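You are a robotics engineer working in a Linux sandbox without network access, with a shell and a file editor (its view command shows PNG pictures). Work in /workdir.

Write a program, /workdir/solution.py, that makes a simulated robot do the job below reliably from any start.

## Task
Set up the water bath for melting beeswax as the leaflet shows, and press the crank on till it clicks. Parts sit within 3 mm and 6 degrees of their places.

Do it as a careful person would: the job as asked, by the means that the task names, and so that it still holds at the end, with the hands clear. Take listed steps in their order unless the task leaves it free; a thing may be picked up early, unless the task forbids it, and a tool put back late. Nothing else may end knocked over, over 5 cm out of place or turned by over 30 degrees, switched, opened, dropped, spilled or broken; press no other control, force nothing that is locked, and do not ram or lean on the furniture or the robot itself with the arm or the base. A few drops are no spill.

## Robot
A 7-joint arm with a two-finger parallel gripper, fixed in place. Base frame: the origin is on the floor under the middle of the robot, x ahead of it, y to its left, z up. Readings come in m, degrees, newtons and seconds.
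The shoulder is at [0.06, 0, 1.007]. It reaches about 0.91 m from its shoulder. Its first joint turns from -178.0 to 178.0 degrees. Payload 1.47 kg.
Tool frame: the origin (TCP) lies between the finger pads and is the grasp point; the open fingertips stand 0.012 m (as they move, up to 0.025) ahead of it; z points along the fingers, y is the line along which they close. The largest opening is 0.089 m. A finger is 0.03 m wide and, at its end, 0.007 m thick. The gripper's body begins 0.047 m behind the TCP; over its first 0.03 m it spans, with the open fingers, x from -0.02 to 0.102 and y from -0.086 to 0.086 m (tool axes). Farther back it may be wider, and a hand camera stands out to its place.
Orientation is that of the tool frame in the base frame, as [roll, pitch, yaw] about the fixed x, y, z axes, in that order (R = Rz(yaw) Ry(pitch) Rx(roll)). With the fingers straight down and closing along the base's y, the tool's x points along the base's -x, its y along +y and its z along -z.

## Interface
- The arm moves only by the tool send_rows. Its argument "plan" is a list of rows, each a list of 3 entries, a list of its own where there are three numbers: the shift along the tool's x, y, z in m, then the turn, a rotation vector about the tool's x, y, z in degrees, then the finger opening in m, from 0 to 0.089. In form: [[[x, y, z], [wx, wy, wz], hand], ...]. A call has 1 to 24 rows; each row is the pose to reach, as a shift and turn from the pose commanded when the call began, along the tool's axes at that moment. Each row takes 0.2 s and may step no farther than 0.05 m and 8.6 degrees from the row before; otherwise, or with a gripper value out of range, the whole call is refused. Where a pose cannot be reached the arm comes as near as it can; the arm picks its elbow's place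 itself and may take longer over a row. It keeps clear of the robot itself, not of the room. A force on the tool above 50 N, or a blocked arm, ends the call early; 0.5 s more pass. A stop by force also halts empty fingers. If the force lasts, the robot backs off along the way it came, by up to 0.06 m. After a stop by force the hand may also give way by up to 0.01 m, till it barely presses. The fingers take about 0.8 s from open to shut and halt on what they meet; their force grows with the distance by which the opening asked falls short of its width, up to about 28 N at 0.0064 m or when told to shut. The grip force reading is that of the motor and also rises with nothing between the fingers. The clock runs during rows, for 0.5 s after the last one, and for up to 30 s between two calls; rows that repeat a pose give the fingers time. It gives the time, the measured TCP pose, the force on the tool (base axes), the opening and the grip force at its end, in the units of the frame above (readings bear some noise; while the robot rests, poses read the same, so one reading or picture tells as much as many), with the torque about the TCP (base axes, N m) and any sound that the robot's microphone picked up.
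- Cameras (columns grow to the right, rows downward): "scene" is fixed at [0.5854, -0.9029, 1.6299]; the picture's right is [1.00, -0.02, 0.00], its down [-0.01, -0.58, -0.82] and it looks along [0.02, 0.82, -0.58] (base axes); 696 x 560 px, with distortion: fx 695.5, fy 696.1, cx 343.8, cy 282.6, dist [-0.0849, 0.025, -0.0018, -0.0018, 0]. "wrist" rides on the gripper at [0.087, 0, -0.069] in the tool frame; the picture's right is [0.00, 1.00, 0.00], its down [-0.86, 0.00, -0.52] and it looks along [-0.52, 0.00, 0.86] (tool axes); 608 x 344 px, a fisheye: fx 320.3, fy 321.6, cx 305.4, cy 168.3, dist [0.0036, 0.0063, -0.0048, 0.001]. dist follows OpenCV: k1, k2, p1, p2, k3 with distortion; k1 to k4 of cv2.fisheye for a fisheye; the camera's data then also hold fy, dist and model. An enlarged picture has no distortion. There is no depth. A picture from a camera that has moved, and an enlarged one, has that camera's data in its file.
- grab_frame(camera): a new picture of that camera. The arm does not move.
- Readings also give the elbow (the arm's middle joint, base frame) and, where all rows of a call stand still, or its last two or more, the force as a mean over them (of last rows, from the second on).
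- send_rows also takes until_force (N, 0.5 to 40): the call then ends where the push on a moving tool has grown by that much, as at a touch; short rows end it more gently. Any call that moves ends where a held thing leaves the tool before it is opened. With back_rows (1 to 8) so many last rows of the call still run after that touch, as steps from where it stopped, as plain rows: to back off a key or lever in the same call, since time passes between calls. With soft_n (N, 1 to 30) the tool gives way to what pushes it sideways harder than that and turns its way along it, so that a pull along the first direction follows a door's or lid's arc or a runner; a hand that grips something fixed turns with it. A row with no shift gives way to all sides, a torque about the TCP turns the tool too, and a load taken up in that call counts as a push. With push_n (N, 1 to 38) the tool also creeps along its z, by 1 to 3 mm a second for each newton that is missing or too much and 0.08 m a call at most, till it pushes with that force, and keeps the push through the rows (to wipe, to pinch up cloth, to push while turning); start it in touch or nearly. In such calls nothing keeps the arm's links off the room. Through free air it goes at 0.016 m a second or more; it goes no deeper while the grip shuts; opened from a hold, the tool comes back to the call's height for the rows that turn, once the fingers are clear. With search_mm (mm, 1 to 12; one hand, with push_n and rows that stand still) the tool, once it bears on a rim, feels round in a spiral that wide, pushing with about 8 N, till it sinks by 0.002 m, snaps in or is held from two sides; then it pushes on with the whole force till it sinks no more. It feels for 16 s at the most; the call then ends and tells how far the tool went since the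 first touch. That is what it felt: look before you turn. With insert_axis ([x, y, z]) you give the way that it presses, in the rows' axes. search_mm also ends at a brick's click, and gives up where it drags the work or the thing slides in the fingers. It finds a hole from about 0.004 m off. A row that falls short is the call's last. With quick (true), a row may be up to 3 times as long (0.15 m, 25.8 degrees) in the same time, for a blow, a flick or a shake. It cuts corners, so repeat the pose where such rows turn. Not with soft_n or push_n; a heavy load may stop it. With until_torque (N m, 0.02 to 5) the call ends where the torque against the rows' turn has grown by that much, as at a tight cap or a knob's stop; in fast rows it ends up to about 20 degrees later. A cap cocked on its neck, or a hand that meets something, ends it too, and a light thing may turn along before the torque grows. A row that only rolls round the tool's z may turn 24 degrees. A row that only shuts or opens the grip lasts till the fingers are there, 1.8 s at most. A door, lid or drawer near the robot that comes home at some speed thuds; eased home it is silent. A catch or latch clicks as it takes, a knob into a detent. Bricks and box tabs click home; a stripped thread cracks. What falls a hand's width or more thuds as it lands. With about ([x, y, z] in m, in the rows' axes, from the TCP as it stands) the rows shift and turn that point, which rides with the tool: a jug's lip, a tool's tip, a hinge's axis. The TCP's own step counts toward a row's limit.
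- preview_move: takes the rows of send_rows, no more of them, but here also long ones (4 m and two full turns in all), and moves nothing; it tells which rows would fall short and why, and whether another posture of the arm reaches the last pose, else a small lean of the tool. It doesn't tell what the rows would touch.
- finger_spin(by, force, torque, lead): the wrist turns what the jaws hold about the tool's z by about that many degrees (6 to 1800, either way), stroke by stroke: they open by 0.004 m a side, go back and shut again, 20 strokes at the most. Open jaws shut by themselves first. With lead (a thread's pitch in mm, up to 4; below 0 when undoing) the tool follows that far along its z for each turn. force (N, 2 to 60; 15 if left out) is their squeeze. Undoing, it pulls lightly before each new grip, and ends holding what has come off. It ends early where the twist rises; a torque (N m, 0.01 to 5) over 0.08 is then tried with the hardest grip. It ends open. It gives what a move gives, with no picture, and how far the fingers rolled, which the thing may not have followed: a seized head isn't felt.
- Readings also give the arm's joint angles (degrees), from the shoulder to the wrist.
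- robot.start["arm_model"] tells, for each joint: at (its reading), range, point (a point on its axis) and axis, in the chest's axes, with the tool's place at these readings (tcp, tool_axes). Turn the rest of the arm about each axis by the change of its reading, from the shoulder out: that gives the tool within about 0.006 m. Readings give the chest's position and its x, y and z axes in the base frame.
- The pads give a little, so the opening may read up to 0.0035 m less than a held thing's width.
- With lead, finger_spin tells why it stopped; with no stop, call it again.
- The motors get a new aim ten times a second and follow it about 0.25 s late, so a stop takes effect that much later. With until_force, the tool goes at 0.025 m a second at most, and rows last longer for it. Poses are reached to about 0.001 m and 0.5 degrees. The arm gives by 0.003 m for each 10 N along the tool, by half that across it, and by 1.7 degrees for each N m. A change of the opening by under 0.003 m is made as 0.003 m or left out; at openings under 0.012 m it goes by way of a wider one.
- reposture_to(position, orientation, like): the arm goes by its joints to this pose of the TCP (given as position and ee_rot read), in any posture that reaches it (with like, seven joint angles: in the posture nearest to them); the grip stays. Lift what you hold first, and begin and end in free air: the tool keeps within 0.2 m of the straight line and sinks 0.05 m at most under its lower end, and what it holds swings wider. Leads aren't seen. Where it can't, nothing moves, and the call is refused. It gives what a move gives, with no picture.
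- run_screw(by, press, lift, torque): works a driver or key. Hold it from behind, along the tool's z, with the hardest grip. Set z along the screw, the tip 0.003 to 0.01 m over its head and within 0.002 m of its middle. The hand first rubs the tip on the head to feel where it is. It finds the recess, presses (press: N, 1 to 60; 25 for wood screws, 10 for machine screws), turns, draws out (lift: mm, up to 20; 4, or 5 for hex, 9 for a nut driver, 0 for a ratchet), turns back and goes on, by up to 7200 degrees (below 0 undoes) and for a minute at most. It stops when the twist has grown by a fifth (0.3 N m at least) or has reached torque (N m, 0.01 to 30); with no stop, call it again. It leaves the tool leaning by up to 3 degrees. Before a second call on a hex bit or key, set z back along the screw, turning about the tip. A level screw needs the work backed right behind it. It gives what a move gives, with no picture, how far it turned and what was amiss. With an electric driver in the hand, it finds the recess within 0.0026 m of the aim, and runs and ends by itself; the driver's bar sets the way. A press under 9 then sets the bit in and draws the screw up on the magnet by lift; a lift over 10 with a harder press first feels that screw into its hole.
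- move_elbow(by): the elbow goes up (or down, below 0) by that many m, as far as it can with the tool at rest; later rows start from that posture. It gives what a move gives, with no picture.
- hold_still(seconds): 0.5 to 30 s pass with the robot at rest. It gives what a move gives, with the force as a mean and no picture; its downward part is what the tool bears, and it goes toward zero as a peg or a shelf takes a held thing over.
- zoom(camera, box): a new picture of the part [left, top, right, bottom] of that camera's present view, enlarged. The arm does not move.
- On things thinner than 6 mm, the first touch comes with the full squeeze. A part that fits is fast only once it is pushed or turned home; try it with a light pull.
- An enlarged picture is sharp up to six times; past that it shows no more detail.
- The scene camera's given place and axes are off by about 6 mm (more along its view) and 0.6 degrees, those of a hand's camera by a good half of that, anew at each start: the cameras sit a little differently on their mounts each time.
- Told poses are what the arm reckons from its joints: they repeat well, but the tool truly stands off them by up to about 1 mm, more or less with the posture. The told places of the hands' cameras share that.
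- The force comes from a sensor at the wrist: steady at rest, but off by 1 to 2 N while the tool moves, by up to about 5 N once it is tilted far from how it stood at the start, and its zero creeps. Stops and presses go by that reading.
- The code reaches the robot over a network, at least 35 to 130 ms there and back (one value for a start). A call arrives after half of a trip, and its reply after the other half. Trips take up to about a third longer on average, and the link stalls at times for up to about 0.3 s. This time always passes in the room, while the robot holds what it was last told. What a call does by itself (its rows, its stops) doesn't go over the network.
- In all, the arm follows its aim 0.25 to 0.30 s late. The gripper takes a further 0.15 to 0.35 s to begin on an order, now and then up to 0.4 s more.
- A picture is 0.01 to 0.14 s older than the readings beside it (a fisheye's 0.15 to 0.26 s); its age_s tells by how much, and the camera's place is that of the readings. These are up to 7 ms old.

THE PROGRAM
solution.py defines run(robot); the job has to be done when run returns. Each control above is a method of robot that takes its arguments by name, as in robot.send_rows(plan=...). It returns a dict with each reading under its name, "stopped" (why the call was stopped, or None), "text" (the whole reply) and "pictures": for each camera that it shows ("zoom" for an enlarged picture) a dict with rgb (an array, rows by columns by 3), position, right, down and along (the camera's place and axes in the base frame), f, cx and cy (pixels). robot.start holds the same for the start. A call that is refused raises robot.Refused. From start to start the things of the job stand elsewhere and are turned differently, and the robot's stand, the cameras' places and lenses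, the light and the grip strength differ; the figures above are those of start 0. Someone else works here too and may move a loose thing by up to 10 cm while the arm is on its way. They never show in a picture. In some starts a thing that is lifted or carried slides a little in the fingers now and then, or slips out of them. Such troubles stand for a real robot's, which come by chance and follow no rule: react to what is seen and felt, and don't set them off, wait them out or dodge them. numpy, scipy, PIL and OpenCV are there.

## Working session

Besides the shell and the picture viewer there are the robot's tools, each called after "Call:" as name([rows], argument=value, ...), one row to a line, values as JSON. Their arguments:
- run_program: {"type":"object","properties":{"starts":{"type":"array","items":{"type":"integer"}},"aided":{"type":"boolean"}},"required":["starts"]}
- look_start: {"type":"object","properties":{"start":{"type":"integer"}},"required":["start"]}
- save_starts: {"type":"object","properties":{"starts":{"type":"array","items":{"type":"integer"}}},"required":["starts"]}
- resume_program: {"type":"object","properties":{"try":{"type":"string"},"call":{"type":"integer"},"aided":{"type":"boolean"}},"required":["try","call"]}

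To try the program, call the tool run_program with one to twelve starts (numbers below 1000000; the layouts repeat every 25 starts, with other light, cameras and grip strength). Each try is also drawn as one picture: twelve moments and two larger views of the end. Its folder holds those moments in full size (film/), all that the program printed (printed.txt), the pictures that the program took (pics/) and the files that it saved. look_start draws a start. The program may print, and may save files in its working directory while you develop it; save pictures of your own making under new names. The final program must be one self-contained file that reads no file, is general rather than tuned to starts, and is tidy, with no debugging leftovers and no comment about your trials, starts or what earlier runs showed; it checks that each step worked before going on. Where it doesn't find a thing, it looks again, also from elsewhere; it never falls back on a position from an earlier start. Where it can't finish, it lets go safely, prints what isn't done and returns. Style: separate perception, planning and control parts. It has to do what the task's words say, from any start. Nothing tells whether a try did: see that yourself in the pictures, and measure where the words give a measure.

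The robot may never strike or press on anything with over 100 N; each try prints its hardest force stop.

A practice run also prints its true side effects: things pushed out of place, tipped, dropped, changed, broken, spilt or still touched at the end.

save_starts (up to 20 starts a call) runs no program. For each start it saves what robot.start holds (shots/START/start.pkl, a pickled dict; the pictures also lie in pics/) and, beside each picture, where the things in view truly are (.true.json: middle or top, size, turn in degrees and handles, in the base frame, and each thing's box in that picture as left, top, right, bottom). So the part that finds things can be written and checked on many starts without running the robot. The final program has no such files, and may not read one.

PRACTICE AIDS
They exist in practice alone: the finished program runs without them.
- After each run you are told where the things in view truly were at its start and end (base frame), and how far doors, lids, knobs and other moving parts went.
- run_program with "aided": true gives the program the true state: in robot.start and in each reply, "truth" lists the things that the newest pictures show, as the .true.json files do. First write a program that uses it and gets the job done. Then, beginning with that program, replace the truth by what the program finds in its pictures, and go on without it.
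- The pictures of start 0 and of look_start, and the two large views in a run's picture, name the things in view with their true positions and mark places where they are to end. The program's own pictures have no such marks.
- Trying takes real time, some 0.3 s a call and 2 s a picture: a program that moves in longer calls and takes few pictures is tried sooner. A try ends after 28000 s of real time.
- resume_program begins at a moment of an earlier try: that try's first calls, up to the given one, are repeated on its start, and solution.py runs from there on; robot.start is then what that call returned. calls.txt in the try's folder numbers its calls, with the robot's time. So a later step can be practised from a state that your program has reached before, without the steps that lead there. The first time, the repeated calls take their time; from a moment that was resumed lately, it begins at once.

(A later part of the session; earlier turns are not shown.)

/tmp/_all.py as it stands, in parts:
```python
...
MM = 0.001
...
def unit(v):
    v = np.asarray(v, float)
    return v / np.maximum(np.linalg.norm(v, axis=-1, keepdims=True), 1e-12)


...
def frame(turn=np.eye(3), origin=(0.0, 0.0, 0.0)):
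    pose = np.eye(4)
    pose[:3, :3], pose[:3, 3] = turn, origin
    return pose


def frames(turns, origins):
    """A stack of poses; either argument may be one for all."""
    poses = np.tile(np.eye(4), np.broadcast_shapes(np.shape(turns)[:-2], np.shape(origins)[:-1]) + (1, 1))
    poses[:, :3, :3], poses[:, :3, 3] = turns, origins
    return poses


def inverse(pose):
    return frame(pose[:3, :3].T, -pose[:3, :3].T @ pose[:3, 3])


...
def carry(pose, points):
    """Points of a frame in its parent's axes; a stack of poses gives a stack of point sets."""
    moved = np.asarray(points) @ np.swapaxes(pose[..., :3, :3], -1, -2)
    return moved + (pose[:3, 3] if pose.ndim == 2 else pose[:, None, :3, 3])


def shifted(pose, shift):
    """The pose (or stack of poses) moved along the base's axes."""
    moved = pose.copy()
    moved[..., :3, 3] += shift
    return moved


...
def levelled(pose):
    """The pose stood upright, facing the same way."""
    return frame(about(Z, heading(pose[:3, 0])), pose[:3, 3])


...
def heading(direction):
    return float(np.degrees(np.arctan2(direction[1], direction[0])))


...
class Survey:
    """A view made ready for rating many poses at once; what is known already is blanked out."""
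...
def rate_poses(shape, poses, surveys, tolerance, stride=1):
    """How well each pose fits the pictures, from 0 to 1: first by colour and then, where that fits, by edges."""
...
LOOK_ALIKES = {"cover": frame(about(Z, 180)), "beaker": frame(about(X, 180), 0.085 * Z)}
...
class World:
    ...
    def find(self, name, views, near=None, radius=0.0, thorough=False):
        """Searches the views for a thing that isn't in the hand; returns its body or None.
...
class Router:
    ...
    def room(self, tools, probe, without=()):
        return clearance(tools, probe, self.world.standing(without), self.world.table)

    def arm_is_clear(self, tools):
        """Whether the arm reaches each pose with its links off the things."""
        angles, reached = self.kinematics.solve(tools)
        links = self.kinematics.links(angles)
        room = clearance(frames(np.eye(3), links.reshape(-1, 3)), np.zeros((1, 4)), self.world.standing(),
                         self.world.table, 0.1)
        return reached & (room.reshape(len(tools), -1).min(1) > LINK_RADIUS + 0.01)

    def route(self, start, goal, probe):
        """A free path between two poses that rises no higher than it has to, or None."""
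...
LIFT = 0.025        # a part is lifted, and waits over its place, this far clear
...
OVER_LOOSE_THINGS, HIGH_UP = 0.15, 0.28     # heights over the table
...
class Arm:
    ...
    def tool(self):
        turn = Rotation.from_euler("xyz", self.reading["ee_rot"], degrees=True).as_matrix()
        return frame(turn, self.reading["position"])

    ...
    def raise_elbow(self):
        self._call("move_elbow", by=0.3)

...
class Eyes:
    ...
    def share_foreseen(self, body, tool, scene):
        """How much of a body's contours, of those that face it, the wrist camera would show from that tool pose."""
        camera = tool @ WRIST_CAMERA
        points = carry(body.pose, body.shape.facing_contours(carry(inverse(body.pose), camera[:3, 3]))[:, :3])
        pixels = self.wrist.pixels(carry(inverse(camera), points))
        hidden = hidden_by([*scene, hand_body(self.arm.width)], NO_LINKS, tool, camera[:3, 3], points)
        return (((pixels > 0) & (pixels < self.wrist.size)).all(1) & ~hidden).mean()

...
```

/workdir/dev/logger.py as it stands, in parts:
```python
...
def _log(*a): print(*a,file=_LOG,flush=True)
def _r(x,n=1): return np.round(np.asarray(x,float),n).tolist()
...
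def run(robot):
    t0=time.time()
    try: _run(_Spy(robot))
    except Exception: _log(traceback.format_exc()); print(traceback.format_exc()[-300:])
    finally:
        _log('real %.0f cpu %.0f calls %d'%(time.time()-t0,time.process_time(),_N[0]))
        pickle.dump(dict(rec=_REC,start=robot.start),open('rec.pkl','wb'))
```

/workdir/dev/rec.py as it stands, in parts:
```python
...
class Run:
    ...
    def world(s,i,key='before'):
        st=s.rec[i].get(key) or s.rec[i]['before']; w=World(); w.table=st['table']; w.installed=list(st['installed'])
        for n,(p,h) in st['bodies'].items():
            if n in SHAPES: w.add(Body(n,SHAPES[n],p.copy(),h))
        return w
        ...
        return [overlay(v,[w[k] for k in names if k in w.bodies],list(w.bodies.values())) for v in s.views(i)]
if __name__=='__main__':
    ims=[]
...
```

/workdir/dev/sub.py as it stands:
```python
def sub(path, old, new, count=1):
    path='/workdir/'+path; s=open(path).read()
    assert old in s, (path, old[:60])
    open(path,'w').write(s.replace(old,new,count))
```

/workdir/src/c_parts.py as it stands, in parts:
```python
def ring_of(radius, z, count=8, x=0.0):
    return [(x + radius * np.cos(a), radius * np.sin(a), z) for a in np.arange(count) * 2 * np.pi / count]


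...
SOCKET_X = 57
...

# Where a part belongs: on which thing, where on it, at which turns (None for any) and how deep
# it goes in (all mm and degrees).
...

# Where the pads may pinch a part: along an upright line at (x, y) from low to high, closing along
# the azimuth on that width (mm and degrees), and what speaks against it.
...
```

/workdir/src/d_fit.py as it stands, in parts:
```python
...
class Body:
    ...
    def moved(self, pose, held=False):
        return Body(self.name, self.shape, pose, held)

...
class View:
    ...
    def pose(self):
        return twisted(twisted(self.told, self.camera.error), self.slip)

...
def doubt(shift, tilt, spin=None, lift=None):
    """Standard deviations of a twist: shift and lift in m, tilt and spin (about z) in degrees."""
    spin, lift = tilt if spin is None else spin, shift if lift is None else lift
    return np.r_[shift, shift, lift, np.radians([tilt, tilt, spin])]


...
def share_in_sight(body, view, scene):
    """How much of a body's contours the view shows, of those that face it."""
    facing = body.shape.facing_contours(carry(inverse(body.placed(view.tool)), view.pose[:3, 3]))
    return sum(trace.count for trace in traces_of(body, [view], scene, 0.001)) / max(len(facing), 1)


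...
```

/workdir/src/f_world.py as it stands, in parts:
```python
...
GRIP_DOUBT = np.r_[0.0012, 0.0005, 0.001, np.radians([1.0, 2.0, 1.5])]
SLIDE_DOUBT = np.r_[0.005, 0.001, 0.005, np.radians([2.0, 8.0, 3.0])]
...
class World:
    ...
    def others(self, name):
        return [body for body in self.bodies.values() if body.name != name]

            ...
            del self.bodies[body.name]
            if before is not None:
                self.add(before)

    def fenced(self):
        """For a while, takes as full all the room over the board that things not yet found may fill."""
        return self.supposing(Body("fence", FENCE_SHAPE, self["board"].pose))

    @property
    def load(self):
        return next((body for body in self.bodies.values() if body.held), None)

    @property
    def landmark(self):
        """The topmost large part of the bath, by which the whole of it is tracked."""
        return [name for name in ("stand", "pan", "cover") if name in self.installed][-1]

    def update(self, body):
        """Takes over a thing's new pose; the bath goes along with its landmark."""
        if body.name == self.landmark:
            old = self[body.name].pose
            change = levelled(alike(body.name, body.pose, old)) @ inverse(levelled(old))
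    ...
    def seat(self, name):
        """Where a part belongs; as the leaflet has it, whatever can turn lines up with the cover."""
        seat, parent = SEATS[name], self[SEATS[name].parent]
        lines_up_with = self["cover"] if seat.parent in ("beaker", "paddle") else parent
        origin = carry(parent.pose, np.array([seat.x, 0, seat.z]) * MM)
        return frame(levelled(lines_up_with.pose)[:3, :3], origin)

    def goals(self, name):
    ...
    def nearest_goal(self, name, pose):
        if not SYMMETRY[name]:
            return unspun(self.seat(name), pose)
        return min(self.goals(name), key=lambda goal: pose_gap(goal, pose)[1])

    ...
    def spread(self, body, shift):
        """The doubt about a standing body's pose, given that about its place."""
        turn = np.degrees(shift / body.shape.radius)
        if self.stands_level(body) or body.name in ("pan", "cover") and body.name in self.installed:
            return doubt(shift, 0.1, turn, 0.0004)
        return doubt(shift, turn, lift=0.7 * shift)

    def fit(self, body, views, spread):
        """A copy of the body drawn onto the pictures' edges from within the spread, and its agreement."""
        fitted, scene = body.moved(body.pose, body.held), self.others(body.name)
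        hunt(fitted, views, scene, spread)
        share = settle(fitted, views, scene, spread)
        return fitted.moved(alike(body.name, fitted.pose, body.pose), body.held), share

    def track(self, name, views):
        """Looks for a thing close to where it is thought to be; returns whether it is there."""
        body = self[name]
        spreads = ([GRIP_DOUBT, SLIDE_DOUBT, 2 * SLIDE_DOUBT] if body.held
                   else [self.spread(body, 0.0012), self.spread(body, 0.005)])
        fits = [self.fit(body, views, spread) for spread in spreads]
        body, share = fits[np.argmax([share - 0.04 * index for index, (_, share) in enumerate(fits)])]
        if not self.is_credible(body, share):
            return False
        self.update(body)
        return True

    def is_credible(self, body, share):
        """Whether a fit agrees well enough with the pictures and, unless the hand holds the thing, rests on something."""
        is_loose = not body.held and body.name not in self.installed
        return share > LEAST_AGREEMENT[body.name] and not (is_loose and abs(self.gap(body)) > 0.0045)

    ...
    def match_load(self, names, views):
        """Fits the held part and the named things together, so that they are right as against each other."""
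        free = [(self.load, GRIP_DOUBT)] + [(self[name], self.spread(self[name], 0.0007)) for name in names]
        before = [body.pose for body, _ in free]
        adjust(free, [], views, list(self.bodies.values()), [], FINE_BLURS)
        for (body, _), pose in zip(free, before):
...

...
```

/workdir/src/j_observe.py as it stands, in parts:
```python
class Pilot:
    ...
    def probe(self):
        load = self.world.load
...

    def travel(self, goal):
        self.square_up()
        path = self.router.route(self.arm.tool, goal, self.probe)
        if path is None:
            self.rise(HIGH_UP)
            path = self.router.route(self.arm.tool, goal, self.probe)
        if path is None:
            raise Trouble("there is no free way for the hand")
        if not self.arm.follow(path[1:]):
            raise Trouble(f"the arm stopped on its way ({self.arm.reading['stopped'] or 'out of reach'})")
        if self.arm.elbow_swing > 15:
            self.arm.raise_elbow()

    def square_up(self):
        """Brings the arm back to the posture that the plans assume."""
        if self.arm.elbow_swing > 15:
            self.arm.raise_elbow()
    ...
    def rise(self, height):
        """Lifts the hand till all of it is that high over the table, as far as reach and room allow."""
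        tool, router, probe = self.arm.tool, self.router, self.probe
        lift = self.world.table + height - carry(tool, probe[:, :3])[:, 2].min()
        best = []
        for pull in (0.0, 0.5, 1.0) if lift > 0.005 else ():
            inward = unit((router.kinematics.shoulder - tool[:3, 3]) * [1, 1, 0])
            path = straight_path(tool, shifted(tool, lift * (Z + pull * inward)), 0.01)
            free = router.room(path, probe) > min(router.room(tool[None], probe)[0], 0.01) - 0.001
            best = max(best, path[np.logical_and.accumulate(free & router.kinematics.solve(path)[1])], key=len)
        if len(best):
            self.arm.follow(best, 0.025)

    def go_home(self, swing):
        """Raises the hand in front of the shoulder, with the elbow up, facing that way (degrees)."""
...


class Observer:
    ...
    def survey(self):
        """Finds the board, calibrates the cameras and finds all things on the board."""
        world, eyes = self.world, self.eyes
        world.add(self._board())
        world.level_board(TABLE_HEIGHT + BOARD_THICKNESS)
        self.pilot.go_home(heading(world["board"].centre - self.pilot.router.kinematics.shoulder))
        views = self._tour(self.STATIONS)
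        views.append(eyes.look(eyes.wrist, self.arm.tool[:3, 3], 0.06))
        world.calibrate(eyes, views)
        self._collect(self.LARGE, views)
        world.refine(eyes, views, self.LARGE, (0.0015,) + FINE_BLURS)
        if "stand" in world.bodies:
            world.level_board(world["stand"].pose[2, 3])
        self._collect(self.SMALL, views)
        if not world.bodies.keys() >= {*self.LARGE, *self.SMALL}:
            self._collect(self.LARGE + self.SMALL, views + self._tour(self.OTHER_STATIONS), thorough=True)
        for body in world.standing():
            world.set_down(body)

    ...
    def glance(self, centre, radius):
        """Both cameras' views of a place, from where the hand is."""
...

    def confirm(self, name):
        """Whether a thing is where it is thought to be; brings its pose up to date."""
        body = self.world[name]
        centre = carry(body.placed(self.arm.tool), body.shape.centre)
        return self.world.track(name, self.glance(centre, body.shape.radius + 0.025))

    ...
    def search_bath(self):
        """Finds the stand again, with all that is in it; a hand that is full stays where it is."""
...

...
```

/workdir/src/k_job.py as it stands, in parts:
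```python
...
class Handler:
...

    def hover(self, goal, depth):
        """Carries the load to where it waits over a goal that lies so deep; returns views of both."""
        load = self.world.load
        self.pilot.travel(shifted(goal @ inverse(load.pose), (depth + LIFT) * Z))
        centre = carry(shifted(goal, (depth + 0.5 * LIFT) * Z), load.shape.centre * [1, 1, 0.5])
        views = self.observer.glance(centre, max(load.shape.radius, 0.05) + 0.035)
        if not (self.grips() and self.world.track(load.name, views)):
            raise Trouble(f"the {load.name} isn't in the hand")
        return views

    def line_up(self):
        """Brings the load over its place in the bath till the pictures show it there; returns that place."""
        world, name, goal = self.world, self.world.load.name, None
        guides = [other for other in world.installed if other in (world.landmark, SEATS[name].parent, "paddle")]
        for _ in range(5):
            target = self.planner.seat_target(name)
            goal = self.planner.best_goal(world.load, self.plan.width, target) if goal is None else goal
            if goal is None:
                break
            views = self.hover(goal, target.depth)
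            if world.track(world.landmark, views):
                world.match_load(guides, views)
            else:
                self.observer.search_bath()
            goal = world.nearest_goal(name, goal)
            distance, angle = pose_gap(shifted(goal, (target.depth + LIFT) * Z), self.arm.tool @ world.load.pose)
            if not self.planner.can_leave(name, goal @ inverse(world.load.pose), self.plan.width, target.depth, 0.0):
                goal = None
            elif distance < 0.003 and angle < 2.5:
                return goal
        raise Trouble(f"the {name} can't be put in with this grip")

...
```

```bash
cd /workdir && python3 - <<'E'
exec(open('dev/sub.py').read())
s=open('src/c_parts.py').read()
a=s.index('# Where a part belongs'); b=s.index('# Where the pads may pinch')
s=s[:a]+'''# Where a part belongs: on which thing, where on it, at which turns (None for any), how deep it goes
# in and how far it may be set off that place towards the stand's axis (all mm and degrees).
Seat = collections.namedtuple("Seat", "parent x z turns depth play")
SEATS = {"tealight": Seat("stand", 0, 6.5, None, 4.5, 0),
         "pan": Seat("stand", 0, 45.5, (0, 180), 9.5, 0),
         "cover": Seat("pan", 0, 49.5, (0, 180), 6.0, 0.4),
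         "beaker": Seat("cover", 0, -41.6, None, 52.6, 0.5),
         "paddle": Seat("beaker", 0, 4.9, (0, 90, 180, 270), 80.1, 0.9),
         "lid": Seat("beaker", 0, 79.2, None, 37.7, 0.4),
         "crank": Seat("paddle", 0, 100.3, (0, 90, 180, 270), 11.7, 0),
         "thermometer": Seat("cover", SOCKET_X, -22.8, None, 45.8, 0)}

'''+s[b:]
open('src/c_parts.py','w').write(s)
sub('src/f_world.py','''        return frame(levelled(lines_up_with.pose)[:3, :3], origin)
''','''        to_axis = (self["stand"].pose[:3, 3] - origin) * [1, 1, 0]
        origin += unit(to_axis) * min(np.linalg.norm(to_axis), seat.play * MM)
        return frame(levelled(lines_up_with.pose)[:3, :3], origin)
''')
sub('src/f_world.py','''        """Looks for a thing close to where it is thought to be; returns whether it is there."""
        body = self[name]
        spreads = ([GRIP_DOUBT, SLIDE_DOUBT, 2 * SLIDE_DOUBT] if body.held
                   else [self.spread(body, 0.0012), self.spread(body, 0.005)])
        fits = [self.fit(body, views, spread) for spread in spreads]
        body, share = fits[np.argmax([share - 0.04 * index for index, (_, share) in enumerate(fits)])]
        if not self.is_credible(body, share):
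            return False
        self.update(body)
        return True
''','''        """Looks for a thing close to where it is thought to be; returns whether it is there.

        As the arm may hide more from the scene camera than it seems to, a good wrist view also counts by itself."""
        body = self[name]
        spreads = ([GRIP_DOUBT, SLIDE_DOUBT, 2 * SLIDE_DOUBT] if body.held
                   else [self.spread(body, 0.0012), self.spread(body, 0.005)])
        fits = [self.fit(body, views, spread) for spread in spreads]
        fitted, share = fits[np.argmax([share - 0.04 * index for index, (_, share) in enumerate(fits)])]
        if self.is_credible(fitted, share):
            self.update(fitted)
            return True
        close_ups = [view for view in views
                     if view.camera.name == "wrist" and share_in_sight(body, view, self.others(name)) > 0.25]
        return 0 < len(close_ups) < len(views) and self.track(name, close_ups)
''')
sub('src/j_observe.py','''    def confirm(self, name):''','''    def sidestep(self, tool):
        """The shift from a tool pose that lets the wrist camera see past the load to the bath; zero if none is needed."""
        bath, router = self.world[self.world.landmark], self.pilot.router
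        shifts = np.array([(0, 0, 0), *ring_of(45, 20)]) * MM
        tools = frames(tool[:3, :3], tool[:3, 3] + shifts)
        shares = np.array([self.eyes.share_foreseen(bath, pose, self.world.others(bath.name)) for pose in tools])
        free = router.arm_is_clear(tools) & (router.room(tools, self.pilot.probe) > 0.01)
        gains = (shares - shares[0] - 0.1) * free * (shares[0] < 0.22)
        return shifts[gains.argmax()] * (gains.max() > 0)

    def confirm(self, name):''')
sub('src/j_observe.py','''        if self.arm.elbow_swing > 15:
            self.arm.raise_elbow()

    def square_up''','''        if self.arm.elbow_swing > 22:
            self.arm.raise_elbow()

    def square_up''')
sub('src/j_observe.py','''        if self.arm.elbow_swing > 15:
            self.arm.raise_elbow()
        if self.arm.elbow_swing > 60:
            self.rise(HIGH_UP)
            self.go_home(heading(self.arm.tool[:3, 3] - self.router.kinematics.shoulder))
''','''        if self.arm.elbow_swing > 22:
            self.arm.raise_elbow()
        if self.arm.elbow_swing > 60:
            self.rise(HIGH_UP)
            self.go_home(self.bearing(self.arm.tool[:3, 3]))

    def bearing(self, point):
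        return heading(point - self.router.kinematics.shoulder)
''')
sub('src/j_observe.py','''            path = self.router.route(self.arm.tool, goal, self.probe)
        if path is None:
            raise''','''            path = self.router.route(self.arm.tool, goal, self.probe)
        if path is None and self.height > OVER_LOOSE_THINGS:
            self.go_home(self.bearing(goal[:3, 3]))
            path = self.router.route(self.arm.tool, goal, self.probe)
        if path is None:
            raise''')
sub('src/j_observe.py','''    def travel(self, goal):''','''    @property
    def height(self):
        """How high over the table the lowest point of the hand and its load is."""
        return carry(self.arm.tool, self.probe[:, :3])[:, 2].min() - self.world.table

    def travel(self, goal):''')
sub('src/j_observe.py','''        lift = self.world.table + height - carry(tool, probe[:, :3])[:, 2].min()
        best = []
''','''        lift, best = height - self.height, []
''')
sub('src/j_observe.py','''self.pilot.go_home(heading(world["board"].centre - self.pilot.router.kinematics.shoulder))''','''self.pilot.go_home(self.pilot.bearing(world["board"].centre))''')
sub('src/k_job.py','''    def hover(self, goal, depth):
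        """Carries the load to where it waits over a goal that lies so deep; returns views of both."""
        load = self.world.load
        self.pilot.travel(shifted(goal @ inverse(load.pose), (depth + LIFT) * Z))
        centre = carry(shifted(goal, (depth + 0.5 * LIFT) * Z), load.shape.centre * [1, 1, 0.5])
        views = self.observer.glance(centre, max(load.shape.radius, 0.05) + 0.035)
''','''    def waiting_pose(self, goal, depth):
        """The tool pose at which the load waits over a goal that lies so deep."""
        return shifted(goal @ inverse(self.world.load.pose), (depth + LIFT) * Z)

    def hover(self, goal, depth, aside=np.zeros(3)):
        """Carries the load to where it waits over a goal, or aside from there; returns views of both."""
        load = self.world.load
        self.pilot.travel(shifted(self.waiting_pose(goal, depth), aside))
        centre = carry(goal, load.shape.centre * [1, 1, 0.5]) + (depth + LIFT / 2) * Z + aside / 2
        views = self.observer.glance(centre, max(load.shape.radius, 0.05) + 0.035 + np.linalg.norm(aside) / 2)
''')
sub('src/k_job.py','''(world.landmark, SEATS[name].parent, "paddle")]''','''("stand", world.landmark, SEATS[name].parent, "paddle")]''')
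sub('src/k_job.py','''            views = self.hover(goal, target.depth)
            if world.track(world.landmark, views):
                world.match_load(guides, views)
            else:
                self.observer.search_bath()
''','''            aside = self.observer.sidestep(self.waiting_pose(goal, target.depth))
            views = self.hover(goal, target.depth, aside)
            if world.track(world.landmark, views):
                world.match_load(guides, views)
                if aside.any():
                    world.match_load(guides, self.hover(world.nearest_goal(name, goal), target.depth))
            else:
                self.observer.search_bath()
''')
# logger: true offsets at the end
sub('dev/logger.py',"    finally:\n","""    finally:
        if 'stand' in _TRUTH: _log('TRUE offsets',{n:_r((np.array(_TRUTH[n]['centre'])-_TRUTH['stand']['centre'])*1000,0) for n in SEATS if n in _TRUTH})
""")
E
./build.sh dev/logger.py; sed -n 1,12p runs/012_start0/calls.txt; python3 -c "
import json;print(json.load(open('/workdir/shots/0/pics/000_scene.true.json'))['things'][:3])" 2>&1 | cut -c1-900
```

```text
2542 solution.py
1 0.3 s zoom
2 5.7 s reposture_to
3 9.0 s send_rows
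4 10.2 s hold_still
5 10.2 s zoom
6 10.3 s zoom
7 10.4 s zoom
8 10.4 s zoom
9 13.8 s send_rows
10 15.0 s move_elbow
11 16.2 s hold_still
12 16.2 s zoom
[{'name': 'warmer stand', 'centre': [0.688, 0.211, 0.778], 'size': [0.176, 0.116, 0.055], 'yaw': -91.0, 'tilt': 0, 'foot_top_z': [0.75, 0.805], 'box': [349, 276, 412, 350]}, {'name': 'unlit tea light', 'centre': [0.492, 0.153, 0.758], 'size': [0.038, 0.038, 0.016], 'yaw': -45.0, 'tilt': 0, 'foot_top_z': [0.75, 0.766], 'box': [270, 330, 290, 349]}, {'name': 'oblong water pan', 'centre': [0.503, 0.402, 0.778], 'size': [0.156, 0.096, 0.055], 'yaw': -102.0, 'tilt': 0, 'foot_top_z': [0.75, 0.805], 'box': [258, 230, 318, 293]}]
```

Call:
run_program(starts=[1,2,4,5,7,8,9,10], aided=true)

```text
start 1: the program ran to its end; ended at 414 s after 307 calls; force stops 0; side effects: none; picture: runs/013_start1/film.png
truly, at the start (base frame, m): warmer stand middle [0.722, 0.213, 0.778], turned -45.0 degrees; unlit tea light middle [0.563, 0.153, 0.758], turned -45.0 degrees; oblong water pan middle [0.566, 0.335, 0.778], turned 59.0 degrees; red pan cover middle [0.872, 0.042, 0.766], turned 23.0 degrees; melting beaker middle [0.386, 0.33, 0.793], turned 159.0 degrees; stirring paddle middle [0.485, 0.221, 0.806], turned -63.0 degrees; beaker lid middle [0.623, 0.093, 0.758], turned -45.0 degrees; dial thermometer middle [0.857, -0.128, 0.756], turned -79.0 degrees; stirring crank middle [0.644, -0.012, 0.754], turned 84.0 degrees
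truly, at the end (base frame, m): warmer stand middle [0.722, 0.213, 0.778], turned -45.0 degrees; oblong water pan middle [0.723, 0.213, 0.824], turned -45.0 degrees; red pan cover middle [0.723, 0.212, 0.861], turned -45.0 degrees; melting beaker middle [0.722, 0.211, 0.847], turned 111.0 degrees; stirring paddle middle [0.722, 0.211, 0.865], turned -135.0 degrees; beaker lid middle [0.723, 0.21, 0.891], turned -32.0 degrees; dial thermometer middle [0.763, 0.172, 0.856], turned 7.0 degrees; stirring crank middle [0.735, 0.198, 0.924], turned -45.0 degrees; beige prep board middle [0.687, 0.177, 0.745], turned -45.0 degrees; thermometer holder middle [0.796, -0.081, 0.778], turned -45.0 degrees; water bath leaflet middle [0.892, 0.382, 0.873], turned -45.0 degrees
Not done: the pan isn't seen at its place.
Not done: the cover isn't seen at its place.

start 2: the program ran to its end; ended at 532 s after 349 calls; force stops 0; side effects: none; picture: runs/013_start2/film.png
truly, at the start (base frame, m): warmer stand middle [0.668, -0.353, 0.778], turned -7.0 degrees; unlit tea light middle [0.506, -0.34, 0.758], turned -90.0 degrees; oblong water pan middle [0.685, -0.182, 0.778], turned -38.0 degrees; red pan cover middle [0.629, -0.605, 0.766], turned -87.0 degrees; melting beaker middle [0.508, -0.124, 0.793], turned -86.0 degrees; stirring paddle middle [0.523, -0.244, 0.806], turned -5.0 degrees; beaker lid middle [0.5, -0.544, 0.758], turned -150.0 degrees; dial thermometer middle [0.484, -0.716, 0.768], turned -44.0 degrees; stirring crank middle [0.435, -0.402, 0.755], turned 80.0 degrees
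truly, at the end (base frame, m): warmer stand middle [0.668, -0.353, 0.778], turned -7.0 degrees; oblong water pan middle [0.668, -0.352, 0.824], turned -7.0 degrees; red pan cover middle [0.667, -0.351, 0.861], turned 173.0 degrees; melting beaker middle [0.668, -0.351, 0.847], turned -110.0 degrees; stirring paddle middle [0.669, -0.351, 0.865], turned 82.0 degrees; beaker lid middle [0.669, -0.351, 0.891], turned -116.0 degrees; dial thermometer middle [0.612, -0.343, 0.856], turned 33.0 degrees; stirring crank middle [0.651, -0.349, 0.924], turned 172.0 degrees; beige prep board middle [0.611, -0.41, 0.745], turned -90.0 degrees; water bath leaflet middle [0.901, -0.41, 0.873], turned -90.0 degrees; thermometer holder middle [0.506, -0.67, 0.778], turned -90.0 degrees

start 4: the program ran to its end; ended at 497 s after 335 calls; force stops 0; side effects: none; picture: runs/013_start4/film.png
truly, at the start (base frame, m): warmer stand middle [0.539, -0.437, 0.778], turned -107.0 degrees; unlit tea light middle [0.406, -0.34, 0.758], turned -90.0 degrees; oblong water pan middle [0.593, -0.187, 0.778], turned 66.0 degrees; red pan cover middle [0.556, -0.61, 0.766], turned 0.0 degrees; melting beaker middle [0.459, -0.109, 0.793], turned -19.0 degrees; stirring paddle middle [0.441, -0.263, 0.806], turned -86.0 degrees; beaker lid middle [0.342, -0.241, 0.755], turned 171.0 degrees; dial thermometer middle [0.542, -0.696, 0.768], turned -4.0 degrees; stirring crank middle [0.363, -0.517, 0.76], turned -80.0 degrees
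truly, at the end (base frame, m): warmer stand middle [0.539, -0.437, 0.778], turned -107.0 degrees; oblong water pan middle [0.539, -0.437, 0.824], turned 72.0 degrees; red pan cover middle [0.54, -0.437, 0.861], turned 72.0 degrees; melting beaker middle [0.541, -0.436, 0.847], turned -60.0 degrees; stirring paddle middle [0.54, -0.437, 0.865], turned -18.0 degrees; beaker lid middle [0.54, -0.436, 0.891], turned 62.0 degrees; dial thermometer middle [0.557, -0.383, 0.856], turned -48.0 degrees; stirring crank middle [0.545, -0.419, 0.924], turned 73.0 degrees; beige prep board middle [0.511, -0.41, 0.745], turned -90.0 degrees; thermometer holder middle [0.406, -0.67, 0.778], turned -90.0 degrees; water bath leaflet middle [0.801, -0.41, 0.873], turned -90.0 degrees

start 5: the program ran to its end; ended at 434 s after 325 calls; force stops 0; side effects: none; picture: runs/013_start5/film.png
truly, at the start (base frame, m): warmer stand middle [0.502, -0.321, 0.778], turned -163.0 degrees; unlit tea light middle [0.356, -0.24, 0.758], turned -90.0 degrees; oblong water pan middle [0.558, -0.137, 0.778], turned 105.0 degrees; red pan cover middle [0.557, -0.5, 0.766], turned -85.0 degrees; melting beaker middle [0.322, -0.014, 0.793], turned -146.0 degrees; stirring paddle middle [0.395, -0.161, 0.806], turned -26.0 degrees; beaker lid middle [0.329, -0.34, 0.758], turned -169.0 degrees; dial thermometer middle [0.478, -0.598, 0.761], turned 144.0 degrees; stirring crank middle [0.337, -0.445, 0.76], turned 102.0 degrees; beige prep board middle [0.461, -0.31, 0.745], turned -90.0 degrees; water bath leaflet middle [0.751, -0.31, 0.873], turned -90.0 degrees
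truly, at the end (base frame, m): warmer stand middle [0.502, -0.321, 0.778], turned -163.0 degrees; oblong water pan middle [0.502, -0.321, 0.824], turned -163.0 degrees; red pan cover middle [0.558, -0.5, 0.766], turned -85.0 degrees; melting beaker middle [0.322, -0.014, 0.793], turned -146.0 degrees; stirring paddle middle [0.395, -0.161, 0.806], turned -26.0 degrees; beaker lid middle [0.329, -0.34, 0.758], turned -169.0 degrees; dial thermometer middle [0.478, -0.598, 0.761], turned 144.0 degrees; stirring crank middle [0.337, -0.445, 0.76], turned 102.0 degrees; beige prep board middle [0.461, -0.31, 0.745], turned -90.0 degrees; thermometer holder middle [0.356, -0.57, 0.778], turned -90.0 degrees; water bath leaflet middle [0.751, -0.31, 0.873], turned -90.0 degrees
Stopped, as the fingers didn't get hold of the cover. Not done: putting in the cover; putting in the beaker; putting in the paddle; putting in the lid; putting in the crank; pressing the crank till it clicks; swinging the crank aside; putting in the thermometer; pointing the crank as the leaflet shows.

start 7: the program ran to its end; ended at 382 s after 298 calls; force stops 0; side effects: none; picture: runs/013_start7/film.png
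truly, at the start (base frame, m): warmer stand middle [0.543, -0.334, 0.778], turned 88.0 degrees; unlit tea light middle [0.36, -0.217, 0.758], turned 138.0 degrees; oblong water pan middle [0.528, -0.071, 0.778], turned -3.0 degrees; red pan cover middle [0.499, -0.585, 0.766], turned -179.0 degrees; melting beaker middle [0.346, 0.018, 0.793], turned 89.0 degrees; stirring paddle middle [0.36, -0.1, 0.806], turned 97.0 degrees; beaker lid middle [0.316, -0.307, 0.758], turned 11.0 degrees; dial thermometer middle [0.34, -0.579, 0.772], turned 175.0 degrees; stirring crank middle [0.421, -0.384, 0.76], turned -50.0 degrees; thermometer holder middle [0.356, -0.57, 0.778], turned -90.0 degrees; beige prep board middle [0.461, -0.31, 0.745], turned -90.0 degrees
truly, at the end (base frame, m): warmer stand middle [0.543, -0.334, 0.778], turned 88.0 degrees; oblong water pan middle [0.543, -0.334, 0.824], turned -92.0 degrees; red pan cover middle [0.492, -0.584, 0.766], turned -178.0 degrees; melting beaker middle [0.346, 0.018, 0.793], turned 89.0 degrees; stirring paddle middle [0.36, -0.1, 0.806], turned 97.0 degrees; beaker lid middle [0.316, -0.307, 0.758], turned 11.0 degrees; dial thermometer middle [0.34, -0.579, 0.772], turned 175.0 degrees; stirring crank middle [0.421, -0.384, 0.76], turned -50.0 degrees; thermometer holder middle [0.356, -0.57, 0.778], turned -90.0 degrees; beige prep board middle [0.461, -0.31, 0.745], turned -90.0 degrees
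Stopped, as the fingers didn't get hold of the cover. Not done: putting in the cover; putting in the beaker; putting in the paddle; putting in the lid; putting in the crank; pressing the crank till it clicks; swinging the crank aside; putting in the thermometer; pointing the crank as the leaflet shows.

start 8: the program ran to its end; ended at 436 s after 295 calls; force stops 0; side effects: none; picture: runs/013_start8/film.png
truly, at the start (base frame, m): warmer stand middle [0.643, -0.376, 0.778], turned -113.0 degrees; unlit tea light middle [0.493, -0.281, 0.758], turned 1.0 degrees; oblong water pan middle [0.637, -0.2, 0.778], turned -4.0 degrees; red pan cover middle [0.634, -0.606, 0.766], turned -30.0 degrees; melting beaker middle [0.436, -0.125, 0.793], turned -72.0 degrees; stirring paddle middle [0.462, -0.221, 0.806], turned 77.0 degrees; beaker lid middle [0.392, -0.311, 0.755], turned -136.0 degrees; dial thermometer middle [0.489, -0.576, 0.768], turned -143.0 degrees; stirring crank middle [0.388, -0.47, 0.754], turned 92.0 degrees
truly, at the end (base frame, m): warmer stand middle [0.643, -0.376, 0.778], turned -113.0 degrees; oblong water pan middle [0.644, -0.375, 0.824], turned 67.0 degrees; red pan cover middle [0.643, -0.375, 0.861], turned -113.0 degrees; melting beaker middle [0.643, -0.375, 0.847], turned -72.0 degrees; stirring paddle middle [0.643, -0.376, 0.865], turned -23.0 degrees; beaker lid middle [0.643, -0.376, 0.891], turned 33.0 degrees; dial thermometer middle [0.62, -0.428, 0.856], turned 159.0 degrees; stirring crank middle [0.635, -0.393, 0.924], turned -113.0 degrees; beige prep board middle [0.561, -0.41, 0.745], turned -90.0 degrees; water bath leaflet middle [0.851, -0.41, 0.873], turned -90.0 degrees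; thermometer holder middle [0.456, -0.67, 0.778], turned -90.0 degrees

start 9: the program ran to its end; ended at 451 s after 327 calls; force stops 0; side effects: none; picture: runs/013_start9/film.png
truly, at the start (base frame, m): warmer stand middle [0.679, 0.257, 0.778], turned -46.0 degrees; unlit tea light middle [0.519, 0.2, 0.758], turned -46.0 degrees; oblong water pan middle [0.514, 0.403, 0.778], turned -99.0 degrees; red pan cover middle [0.834, 0.136, 0.766], turned 126.0 degrees; melting beaker middle [0.398, 0.327, 0.793], turned -46.0 degrees; stirring paddle middle [0.46, 0.262, 0.806], turned -46.0 degrees; beaker lid middle [0.561, 0.106, 0.758], turned 107.0 degrees; dial thermometer middle [0.683, -0.017, 0.768], turned -2.0 degrees; stirring crank middle [0.684, 0.087, 0.76], turned 35.0 degrees; beige prep board middle [0.643, 0.223, 0.745], turned -46.0 degrees
truly, at the end (base frame, m): warmer stand middle [0.679, 0.257, 0.778], turned -46.0 degrees; oblong water pan middle [0.68, 0.256, 0.824], turned -46.0 degrees; red pan cover middle [0.68, 0.255, 0.861], turned 134.0 degrees; melting beaker middle [0.679, 0.257, 0.847], turned -52.0 degrees; stirring paddle middle [0.68, 0.257, 0.865], turned 44.0 degrees; beaker lid middle [0.68, 0.257, 0.891], turned 161.0 degrees; dial thermometer middle [0.641, 0.296, 0.856], turned 18.0 degrees; stirring crank middle [0.667, 0.27, 0.924], turned 134.0 degrees; beige prep board middle [0.643, 0.223, 0.745], turned -46.0 degrees; thermometer holder middle [0.747, -0.038, 0.778], turned -46.0 degrees; water bath leaflet middle [0.856, 0.418, 0.873], turned -45.0 degrees

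start 10: the program ran to its end; ended at 491 s after 348 calls; force stops 0; side effects: none; picture: runs/013_start10/film.png
truly, at the start (base frame, m): warmer stand middle [0.682, 0.262, 0.778], turned -144.0 degrees; unlit tea light middle [0.528, 0.188, 0.758], turned -45.0 degrees; oblong water pan middle [0.566, 0.414, 0.778], turned 39.0 degrees; red pan cover middle [0.848, 0.121, 0.766], turned 99.0 degrees; melting beaker middle [0.386, 0.41, 0.793], turned 94.0 degrees; stirring paddle middle [0.482, 0.233, 0.806], turned -7.0 degrees; beaker lid middle [0.574, 0.05, 0.755], turned 120.0 degrees; dial thermometer middle [0.808, -0.107, 0.768], turned -69.0 degrees; stirring crank middle [0.672, 0.096, 0.76], turned 73.0 degrees
truly, at the end (base frame, m): warmer stand middle [0.682, 0.262, 0.778], turned -144.0 degrees; oblong water pan middle [0.682, 0.262, 0.824], turned 36.0 degrees; red pan cover middle [0.682, 0.261, 0.861], turned -144.0 degrees; melting beaker middle [0.682, 0.261, 0.847], turned 65.0 degrees; stirring paddle middle [0.682, 0.26, 0.865], turned -144.0 degrees; beaker lid middle [0.682, 0.26, 0.891], turned -85.0 degrees; dial thermometer middle [0.636, 0.227, 0.856], turned -123.0 degrees; stirring crank middle [0.668, 0.249, 0.924], turned -144.0 degrees; beige prep board middle [0.651, 0.213, 0.745], turned -45.0 degrees; water bath leaflet middle [0.856, 0.418, 0.873], turned -45.0 degrees; thermometer holder middle [0.761, -0.045, 0.778], turned -45.0 degrees
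```

```bash
cd /workdir; grep -n "plan cover" runs/013_start5/log.txt | cut -c1-150; awk '/plan cover/{c++} c>=1&&c<=2' runs/013_start5/log.txt | cut -c1-230 | head -50
```

```text
115:[28] plan cover direct=True lean 22/23 w28 cost 1.1 grip [-57.0, -2.4, 41.7] 0.7s
137:[31] plan cover direct=True lean 15/15 w14 cost 1.2 grip [-51.6, -0.0, 41.7] 0.2s
157:[34] plan cover direct=True lean 15/15 w14 cost 1.3 grip [-51.6, -0.0, 41.7] 0.2s
193:[39] plan cover direct=True lean 22/22 w28 cost 1.5 grip [-57.0, -2.4, 41.7] 0.2s
215:[42] plan cover direct=True lean 30/30 w14 cost 1.9 grip [-55.9, -0.0, 43.4] 0.4s
236:[45] plan cover direct=True lean 30/30 w14 cost 1.9 grip [-55.9, -0.0, 43.4] 0.4s
272:[50] plan cover direct=True lean 0/0 w18 cost 2.2 grip [57.0, 0.0, 40.0] 0.4s
292:[53] plan cover direct=True lean 22/23 w28 cost 2.2 grip [-57.0, -2.4, 41.7] 0.3s
312:[56] plan cover direct=True lean 23/22 w28 cost 2.5 grip [-57.0, -2.4, 41.7] 0.4s
335:[59] plan cover direct=True lean 15/15 w14 cost 2.5 grip [-51.6, -0.0, 41.7] 0.6s
356:[62] plan cover direct=True lean 0/0 w18 cost 2.5 grip [57.0, -0.0, 40.0] 0.6s
376:[65] plan cover direct=True lean 0/0 w18 cost 2.6 grip [57.0, 0.0, 40.0] 0.6s
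[28] plan cover direct=True lean 22/23 w28 cost 1.1 grip [-57.0, -2.4, 41.7] 0.7s
  #105 send t151 n14  [546.1, -458.9, 876.7] F [0.1, 0.0, -0.4] w 40.0 q [-49, 40, 4, 76, 7, 58, 29] 
      lag [-0.1, 0.5, 0.4] 0.17
  #106 send t154 n14  [545.3, -558.1, 839.1] F [0.1, 0.3, -0.2] w 40.0 q [-50, 55, -5, 59, 28, 56, 107] 
      lag [0.1, 0.1, -0.1] 0.11
      rest [0.3, 0.2, 0.4] 0.1 F [0.0, 0.3, -0.1]
[29] track cover True d[-0.7, -0.2, -0.0] r[-0.0, 0.0, -0.1] agree [0.78, 0.48] vs truth [-0.5, -0.3, 1.3] tilt 0.0/0 0.2s
  #110 send t157 n1  [549.7, -558.1, 825.5] F [-0.1, -0.2, -0.5] w 40.0 q [-50, 57, -5, 58, 29, 55, 107] 
      lag [-0.5, -0.1, 0.1] 0.14
  #111 send t159 n7 {'until_force': 3.5} [558.7, -557.1, 804.8] F [0.3, 0.1, -0.1] w 40.0 q [-50, 60, -5, 55, 29, 54, 107] 
      lag [-0.3, 0.2, 0.7] 0.14
  #112 send t161 n7 {'until_force': 3.5} [563.8, -557.2, 794.0] F [0.0, 0.2, 0.1] w 40.0 q [-49, 62, -5, 54, 29, 54, 108] 
      lag [0.3, -0.3, 1.0] 0.14
  #113 send t162 n2  [563.8, -557.2, 794.1] F [0.5, -0.1, 0.1] w 17.9 q [-49, 62, -5, 54, 29, 54, 108] 
      lag [0.3, -0.3, 1.1] 0.14
  #114 send t164 n2  [563.6, -557.3, 793.5] F [0.1, 0.0, -0.6] w 40.3 q [-50, 62, -5, 54, 29, 54, 107] 
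      lag [0.1, -0.4, 0.5] 0.14
  #115 send t166 n8  [543.8, -558.7, 839.9] F [0.2, 0.3, -0.6] w 40.3 q [-50, 55, -6, 59, 29, 56, 107] 
      lag [-0.7, -0.3, 0.7] 0.1
!! Trouble the fingers didn't get hold of the cover
      rest [-0.4, -0.2, 0.6] 0.14 F [0.2, 0.2, -0.4]
[30] track cover True d[-0.0, -0.6, 0.3] r[0.0, 0.0, -0.0] agree [0.78, 0.6] vs truth [-0.5, 0.1, 1.6] tilt 0.0/0 0.2s
[31] plan cover direct=True lean 15/15 w14 cost 1.2 grip [-51.6, -0.0, 41.7] 0.2s
  #122 send t172 n15  [559.9, -539.4, 842.1] F [0.3, -0.1, -0.3] w 26.2 q [-40, 54, -8, 60, -3, 54, 43] 
      lag [0.3, -0.0, 0.5] 0.33
      rest [0.1, -0.1, 0.3] 0.39 F [0.3, -0.1, -0.3]
[32] track cover True d[0.3, -0.1, 0.2] r[-0.0, 0.1, -0.0] agree [0.74, 0.7] vs truth [-0.2, 0.0, 1.8] tilt 0.1/0 0.3s
  #126 send t175 n2  [560.6, -543.4, 827.0] F [0.2, 0.3, 0.3] w 26.2 q [-40, 56, -8, 59, -3, 53, 43] 
      lag [0.4, -0.1, 0.2] 0.11
  #127 send t177 n7 {'until_force': 3.5} [560.8, -549.1, 804.7] F [0.1, 0.2, 0.2] w 26.2 q [-40, 59, -8, 57, -3, 52, 42] 
      lag [0.1, 0.2, 0.1] 0.11
  #128 send t179 n7 {'until_force': 3.5} [561.5, -552.3, 793.2] F [0.0, 0.5, 0.0] w 26.2 q [-41, 61, -8, 55, -3, 51, 42] 
      lag [0.6, 0.1, 0.2] 0.11
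  #129 send t180 n2  [561.5, -552.4, 793.2] F [0.0, 0.0, 0.0] w 17.9 q [-41, 61, -8, 55, -3, 51, 42] 
      lag [0.6, -0.0, 0.2] 0.21
  #130 send t182 n2  [561.5, -552.4, 793.2] F [0.0, 0.4, 0.0] w 26.2 q [-41, 61, -8, 55, -3, 51, 42] 
      lag [0.6, -0.0, 0.2] 0.21
  #131 send t184 n8  [559.7, -539.9, 841.1] F [-0.2, -0.1, 0.0] w 26.2 q [-41, 54, -6, 60, -5, 54, 43] 
      lag [-0.2, -0.4, -0.2] 0.21
!! Trouble the fingers didn't get hold of the cover
      rest [-0.2, -0.5, -0.6] 0.21 F [-0.3, -0.2, 0.0]
[33] track cover True d[0.8, -0.1, 0.2] r[-0.0, -0.1, 0.2] agree [0.74, 0.67] vs truth [-0.4, -0.1, 1.5] tilt 0.1/0 0.2s
```

```bash
cd /workdir && grep -n "plan cover\|Trouble" runs/013_start7/log.txt | cut -c1-150; awk '/plan cover/{c++} c==1' runs/013_start7/log.txt | cut -c1-230 | head -24; dev/lg 013_start1 'point_crank' 330; for s in 1 2 4 8 9 10; do grep -h "Trouble\|TRUE\|^real" runs/013_start$s/log.txt | cut -c1-330; done
```

```text
113:[28] plan cover direct=True lean 8/8 w28 cost 0.6 grip [-57.0, 2.5, 40.6] 0.6s
130:!! Trouble the fingers didn't get hold of the cover
133:[31] plan cover direct=True lean 8/8 w14 cost 1.0 grip [-59.5, 0.0, 40.8] 0.1s
150:!! Trouble the fingers didn't get hold of the cover
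153:[34] plan cover direct=True lean 0/0 w14 cost 1.0 grip [-57.0, -0.0, 41.0] 0.1s
172:!! Trouble the fingers didn't get hold of the cover
175:[37] plan cover direct=True lean 8/8 w28 cost 1.1 grip [-57.0, 2.5, 40.6] 0.1s
193:!! Trouble the fingers didn't get hold of the cover
196:[40] plan cover direct=True lean 23/22 w28 cost 1.3 grip [-57.0, -2.4, 41.7] 0.2s
216:!! Trouble the fingers didn't get hold of the cover
219:[43] plan cover direct=True lean 0/0 w28 cost 1.4 grip [-57.0, -0.0, 39.3] 0.2s
236:!! Trouble the fingers didn't get hold of the cover
239:[46] plan cover direct=True lean 22/22 w28 cost 1.5 grip [-57.0, -2.4, 41.7] 0.2s
258:!! Trouble the fingers didn't get hold of the cover
261:[49] plan cover direct=True lean 15/15 w14 cost 1.5 grip [-62.4, 0.0, 41.7] 0.4s
278:!! Trouble the fingers didn't get hold of the cover
281:[52] plan cover direct=True lean 0/0 w14 cost 1.7 grip [-57.0, 0.0, 41.0] 0.3s
301:!! Trouble the fingers didn't get hold of the cover
304:[55] plan cover direct=True lean 0/0 w28 cost 2.1 grip [-57.0, 0.0, 39.3] 0.4s
324:!! Trouble the fingers didn't get hold of the cover
327:[58] plan cover direct=True lean 30/30 w28 cost 2.2 grip [-57.0, 0.2, 41.9] 0.5s
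347:!! Trouble the fingers didn't get hold of the cover
350:[61] plan cover direct=True lean 0/0 w14 cost 2.2 grip [-57.0, -0.0, 41.0] 0.5s
367:!! Trouble the fingers didn't get hold of the cover
[28] plan cover direct=True lean 8/8 w28 cost 0.6 grip [-57.0, 2.5, 40.6] 0.6s
  #101 send t144 n11  [442.1, -577.6, 840.1] F [0.0, 0.1, -0.2] w 40.0 q [-51, 47, -6, 69, 0, 56, 32] 
      lag [0.3, -0.3, -0.2] 0.35
      rest [0.3, 0.0, -0.3] 0.35 F [-0.3, -0.1, -0.5]
[29] track cover True d[0.1, 0.2, 0.1] r[0.0, -0.1, -0.0] agree [0.77, 0.72] vs truth [0.0, 0.2, 0.3] tilt 0.1/0 0.3s
  #105 send t147 n1  [442.5, -579.3, 825.5] F [-0.3, 0.0, -0.4] w 40.0 q [-51, 48, -6, 70, 0, 54, 32] 
      lag [0.6, -0.2, 0.0] 0.37
  #106 send t149 n7 {'until_force': 3.5} [442.5, -582.5, 802.8] F [0.0, 0.0, -0.5] w 40.0 q [-51, 51, -6, 70, 1, 52, 32] 
      lag [0.5, -0.4, 0.2] 0.37
  #107 send t151 n7 {'until_force': 3.5} [442.0, -583.6, 790.4] F [-0.2, 0.3, -0.4] w 40.0 q [-51, 52, -6, 70, 1, 51, 32] 
      lag [0.0, 0.0, -0.4] 0.37
  #108 send t152 n2  [442.0, -583.5, 790.4] F [-0.6, 0.7, 0.1] w 17.9 q [-51, 52, -6, 70, 1, 51, 32] 
      lag [0.0, 0.1, -0.4] 0.37
  #109 send t154 n2  [442.0, -583.5, 790.3] F [-0.4, 0.1, -0.3] w 40.3 q [-51, 52, -6, 70, 1, 50, 32] 
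      lag [0.0, 0.1, -0.5] 0.37
  #110 send t156 n8  [441.8, -577.5, 840.3] F [-0.1, 0.2, -0.3] w 40.3 q [-52, 47, -4, 71, 0, 55, 33] 
      lag [-0.0, -0.4, -0.0] 0.37
!! Trouble the fingers didn't get hold of the cover
      rest [-0.0, -0.4, -0.2] 0.37 F [-0.1, 0.2, -0.3]
[30] track cover True d[-1.0, -0.1, 0.3] r[0.1, 0.0, 0.1] agree [0.74, 0.75] vs truth [0.1, 0.1, 0.5] tilt 0.1/0 0.2s
== point_crank crank done at call 299; misfit [0.5,0.5]
[87] track pan True d[0.5,-3.4,-0.0] r[-0.1,-0.0,-0.3] agree [0.12,0.82,0.62,0.83] vs truth [1.7,-4.5,0.4] tilt 0.4/0
[88] track cover True d[-0.4,-0.5,-0.5] r[0.1,0.0,0.1] agree [0.83,0.78,0.56,0.77] vs truth [0.1,-1.1,1.2] tilt 0.3/0
[89] track lid True d[-1.1,-0.7,0.2] r[-0.1,-0.3,-0.0] agree [0.88,0.88,0.55,0.88] vs truth [-0.1,-0.4,0.7] tilt 0.2/0
[90] track crank True d[0.5,0.5,0.6] r[-0.1,0.0,-0.4] agree [0.82,0.84,0.53,0.83] vs truth [0.7,-1.1,0.0] tilt 0.3/0
[91] track thermometer True d[0.4,0.1,0.2] r[-0.4,-0.1,0.0] agree [0.49,0.71,0.43,0.71] vs truth [0.3,-0.8,0.7] tilt 0.1/0
inspect ['pan','cover'] {'tealight': [2.4,0.3],'pan': [4.0,0.4],'cover': [2.9,0.3],'beaker': [1.5,0.2],'paddle': [1.7,0.5],'lid': [1.4,0.2],'crank': [0.5,0.3],'thermometer': [0.7,0.1]}
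TRUE offsets {'tealight': [1.0,0.0,-13.0],'pan': [1.0,0.0,46.0],'cover': [1.0,-1.0,83.0],'beaker': [0.0,-2.0,69.0],'paddle': [0.0,-2.0,87.0],'lid': [1.0,-3.0,113.0],'crank': [13.0,-15.0,146.0],'thermometer': [41.0,-41.0,78.0]}
real 856 cpu 68 calls 307
TRUE offsets {'tealight': [1.0, 0.0, -13.0], 'pan': [1.0, 0.0, 46.0], 'cover': [1.0, -1.0, 83.0], 'beaker': [0.0, -2.0, 69.0], 'paddle': [0.0, -2.0, 87.0], 'lid': [1.0, -3.0, 113.0], 'crank': [13.0, -15.0, 146.0], 'thermometer': [41.0, -41.0, 78.0]}
real 856 cpu 68 calls 307
TRUE offsets {'tealight': [1.0, 0.0, -13.0], 'pan': [0.0, 1.0, 46.0], 'cover': [-1.0, 2.0, 83.0], 'beaker': [0.0, 2.0, 69.0], 'paddle': [1.0, 2.0, 87.0], 'lid': [1.0, 2.0, 113.0], 'crank': [-17.0, 4.0, 146.0], 'thermometer': [-56.0, 10.0, 78.0]}
real 1095 cpu 200 calls 349
TRUE offsets {'tealight': [0.0, 0.0, -13.0], 'pan': [0.0, 0.0, 46.0], 'cover': [1.0, 0.0, 83.0], 'beaker': [2.0, 1.0, 69.0], 'paddle': [1.0, 0.0, 87.0], 'lid': [1.0, 1.0, 113.0], 'crank': [6.0, 18.0, 146.0], 'thermometer': [18.0, 54.0, 78.0]}
real 999 cpu 117 calls 335
TRUE offsets {'tealight': [0.0, 0.0, -13.0], 'pan': [1.0, 1.0, 46.0], 'cover': [0.0, 1.0, 83.0], 'beaker': [0.0, 1.0, 69.0], 'paddle': [0.0, 0.0, 87.0], 'lid': [0.0, 0.0, 113.0], 'crank': [-8.0, -17.0, 146.0], 'thermometer': [-23.0, -52.0, 78.0]}
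real 861 cpu 65 calls 295
!! Trouble the cover isn't where it was
TRUE offsets {'tealight': [1.0, 0.0, -13.0], 'pan': [1.0, -1.0, 46.0], 'cover': [1.0, -2.0, 83.0], 'beaker': [0.0, 0.0, 69.0], 'paddle': [1.0, 0.0, 87.0], 'lid': [1.0, 0.0, 113.0], 'crank': [-12.0, 13.0, 146.0], 'thermometer': [-38.0, 39.0, 78.0]}
real 878 cpu 64 calls 327
!! Trouble the thermometer isn't in the hand
TRUE offsets {'tealight': [-1.0, -1.0, -13.0], 'pan': [0.0, 0.0, 46.0], 'cover': [0.0, -1.0, 83.0], 'beaker': [0.0, -1.0, 69.0], 'paddle': [0.0, -2.0, 87.0], 'lid': [0.0, -2.0, 113.0], 'crank': [-14.0, -13.0, 146.0], 'thermometer': [-46.0, -35.0, 78.0]}
real 957 cpu 78 calls 348
```

```bash
cd /workdir && python3 dev/rec.py 013_start5:29 013_start7:29; cat > /tmp/m.py <<'E'
exec(open('/workdir/dev/rec.py').read().split("if __name__")[0])
for d in ('013_start5','013_start7','013_start1','013_start2','013_start4','013_start8','013_start9','013_start10'):
    R=Run(d)
    for i,e in enumerate(R.rec):
        if e['kind']=='find' and e['name']=='cover':
            w=R.world(i); V=R.views(i); b=w.find('cover',V)
            S=[Survey(v,w.others('cover')) for v in V]
            out=[]
            for p in (b.pose,b.pose@LOOK_ALIKES['cover']):
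                f,sh=w.fit(b.moved(p),V,doubt(0.0015,0.5,1))
                out.append((round(heading(f.pose[:3,0])),round(sh,3),round(float(rate_poses(f.shape,f.pose[None],S,0.002)[0]),3)))
            print(d,i,out); break
E
python3 /tmp/m.py
```

```text
013_start5 1 [(95, np.float64(0.717), 0.707), (-85, np.float64(0.725), 0.763)]
013_start7 1 [(1, np.float64(0.709), 0.718), (-179, np.float64(0.716), 0.764)]
013_start1 1 [(23, np.float64(0.787), 0.8), (-157, np.float64(0.726), 0.725)]
013_start2 1 [(-87, np.float64(0.779), 0.761), (93, np.float64(0.721), 0.688)]
013_start4 1 [(0, np.float64(0.779), 0.802), (180, np.float64(0.731), 0.739)]
013_start8 1 [(-30, np.float64(0.744), 0.8), (150, np.float64(0.713), 0.718)]
013_start9 1 [(126, np.float64(0.746), 0.795), (-54, np.float64(0.699), 0.744)]
013_start10 1 [(99, np.float64(0.691), 0.768), (-81, np.float64(0.645), 0.713)]
```

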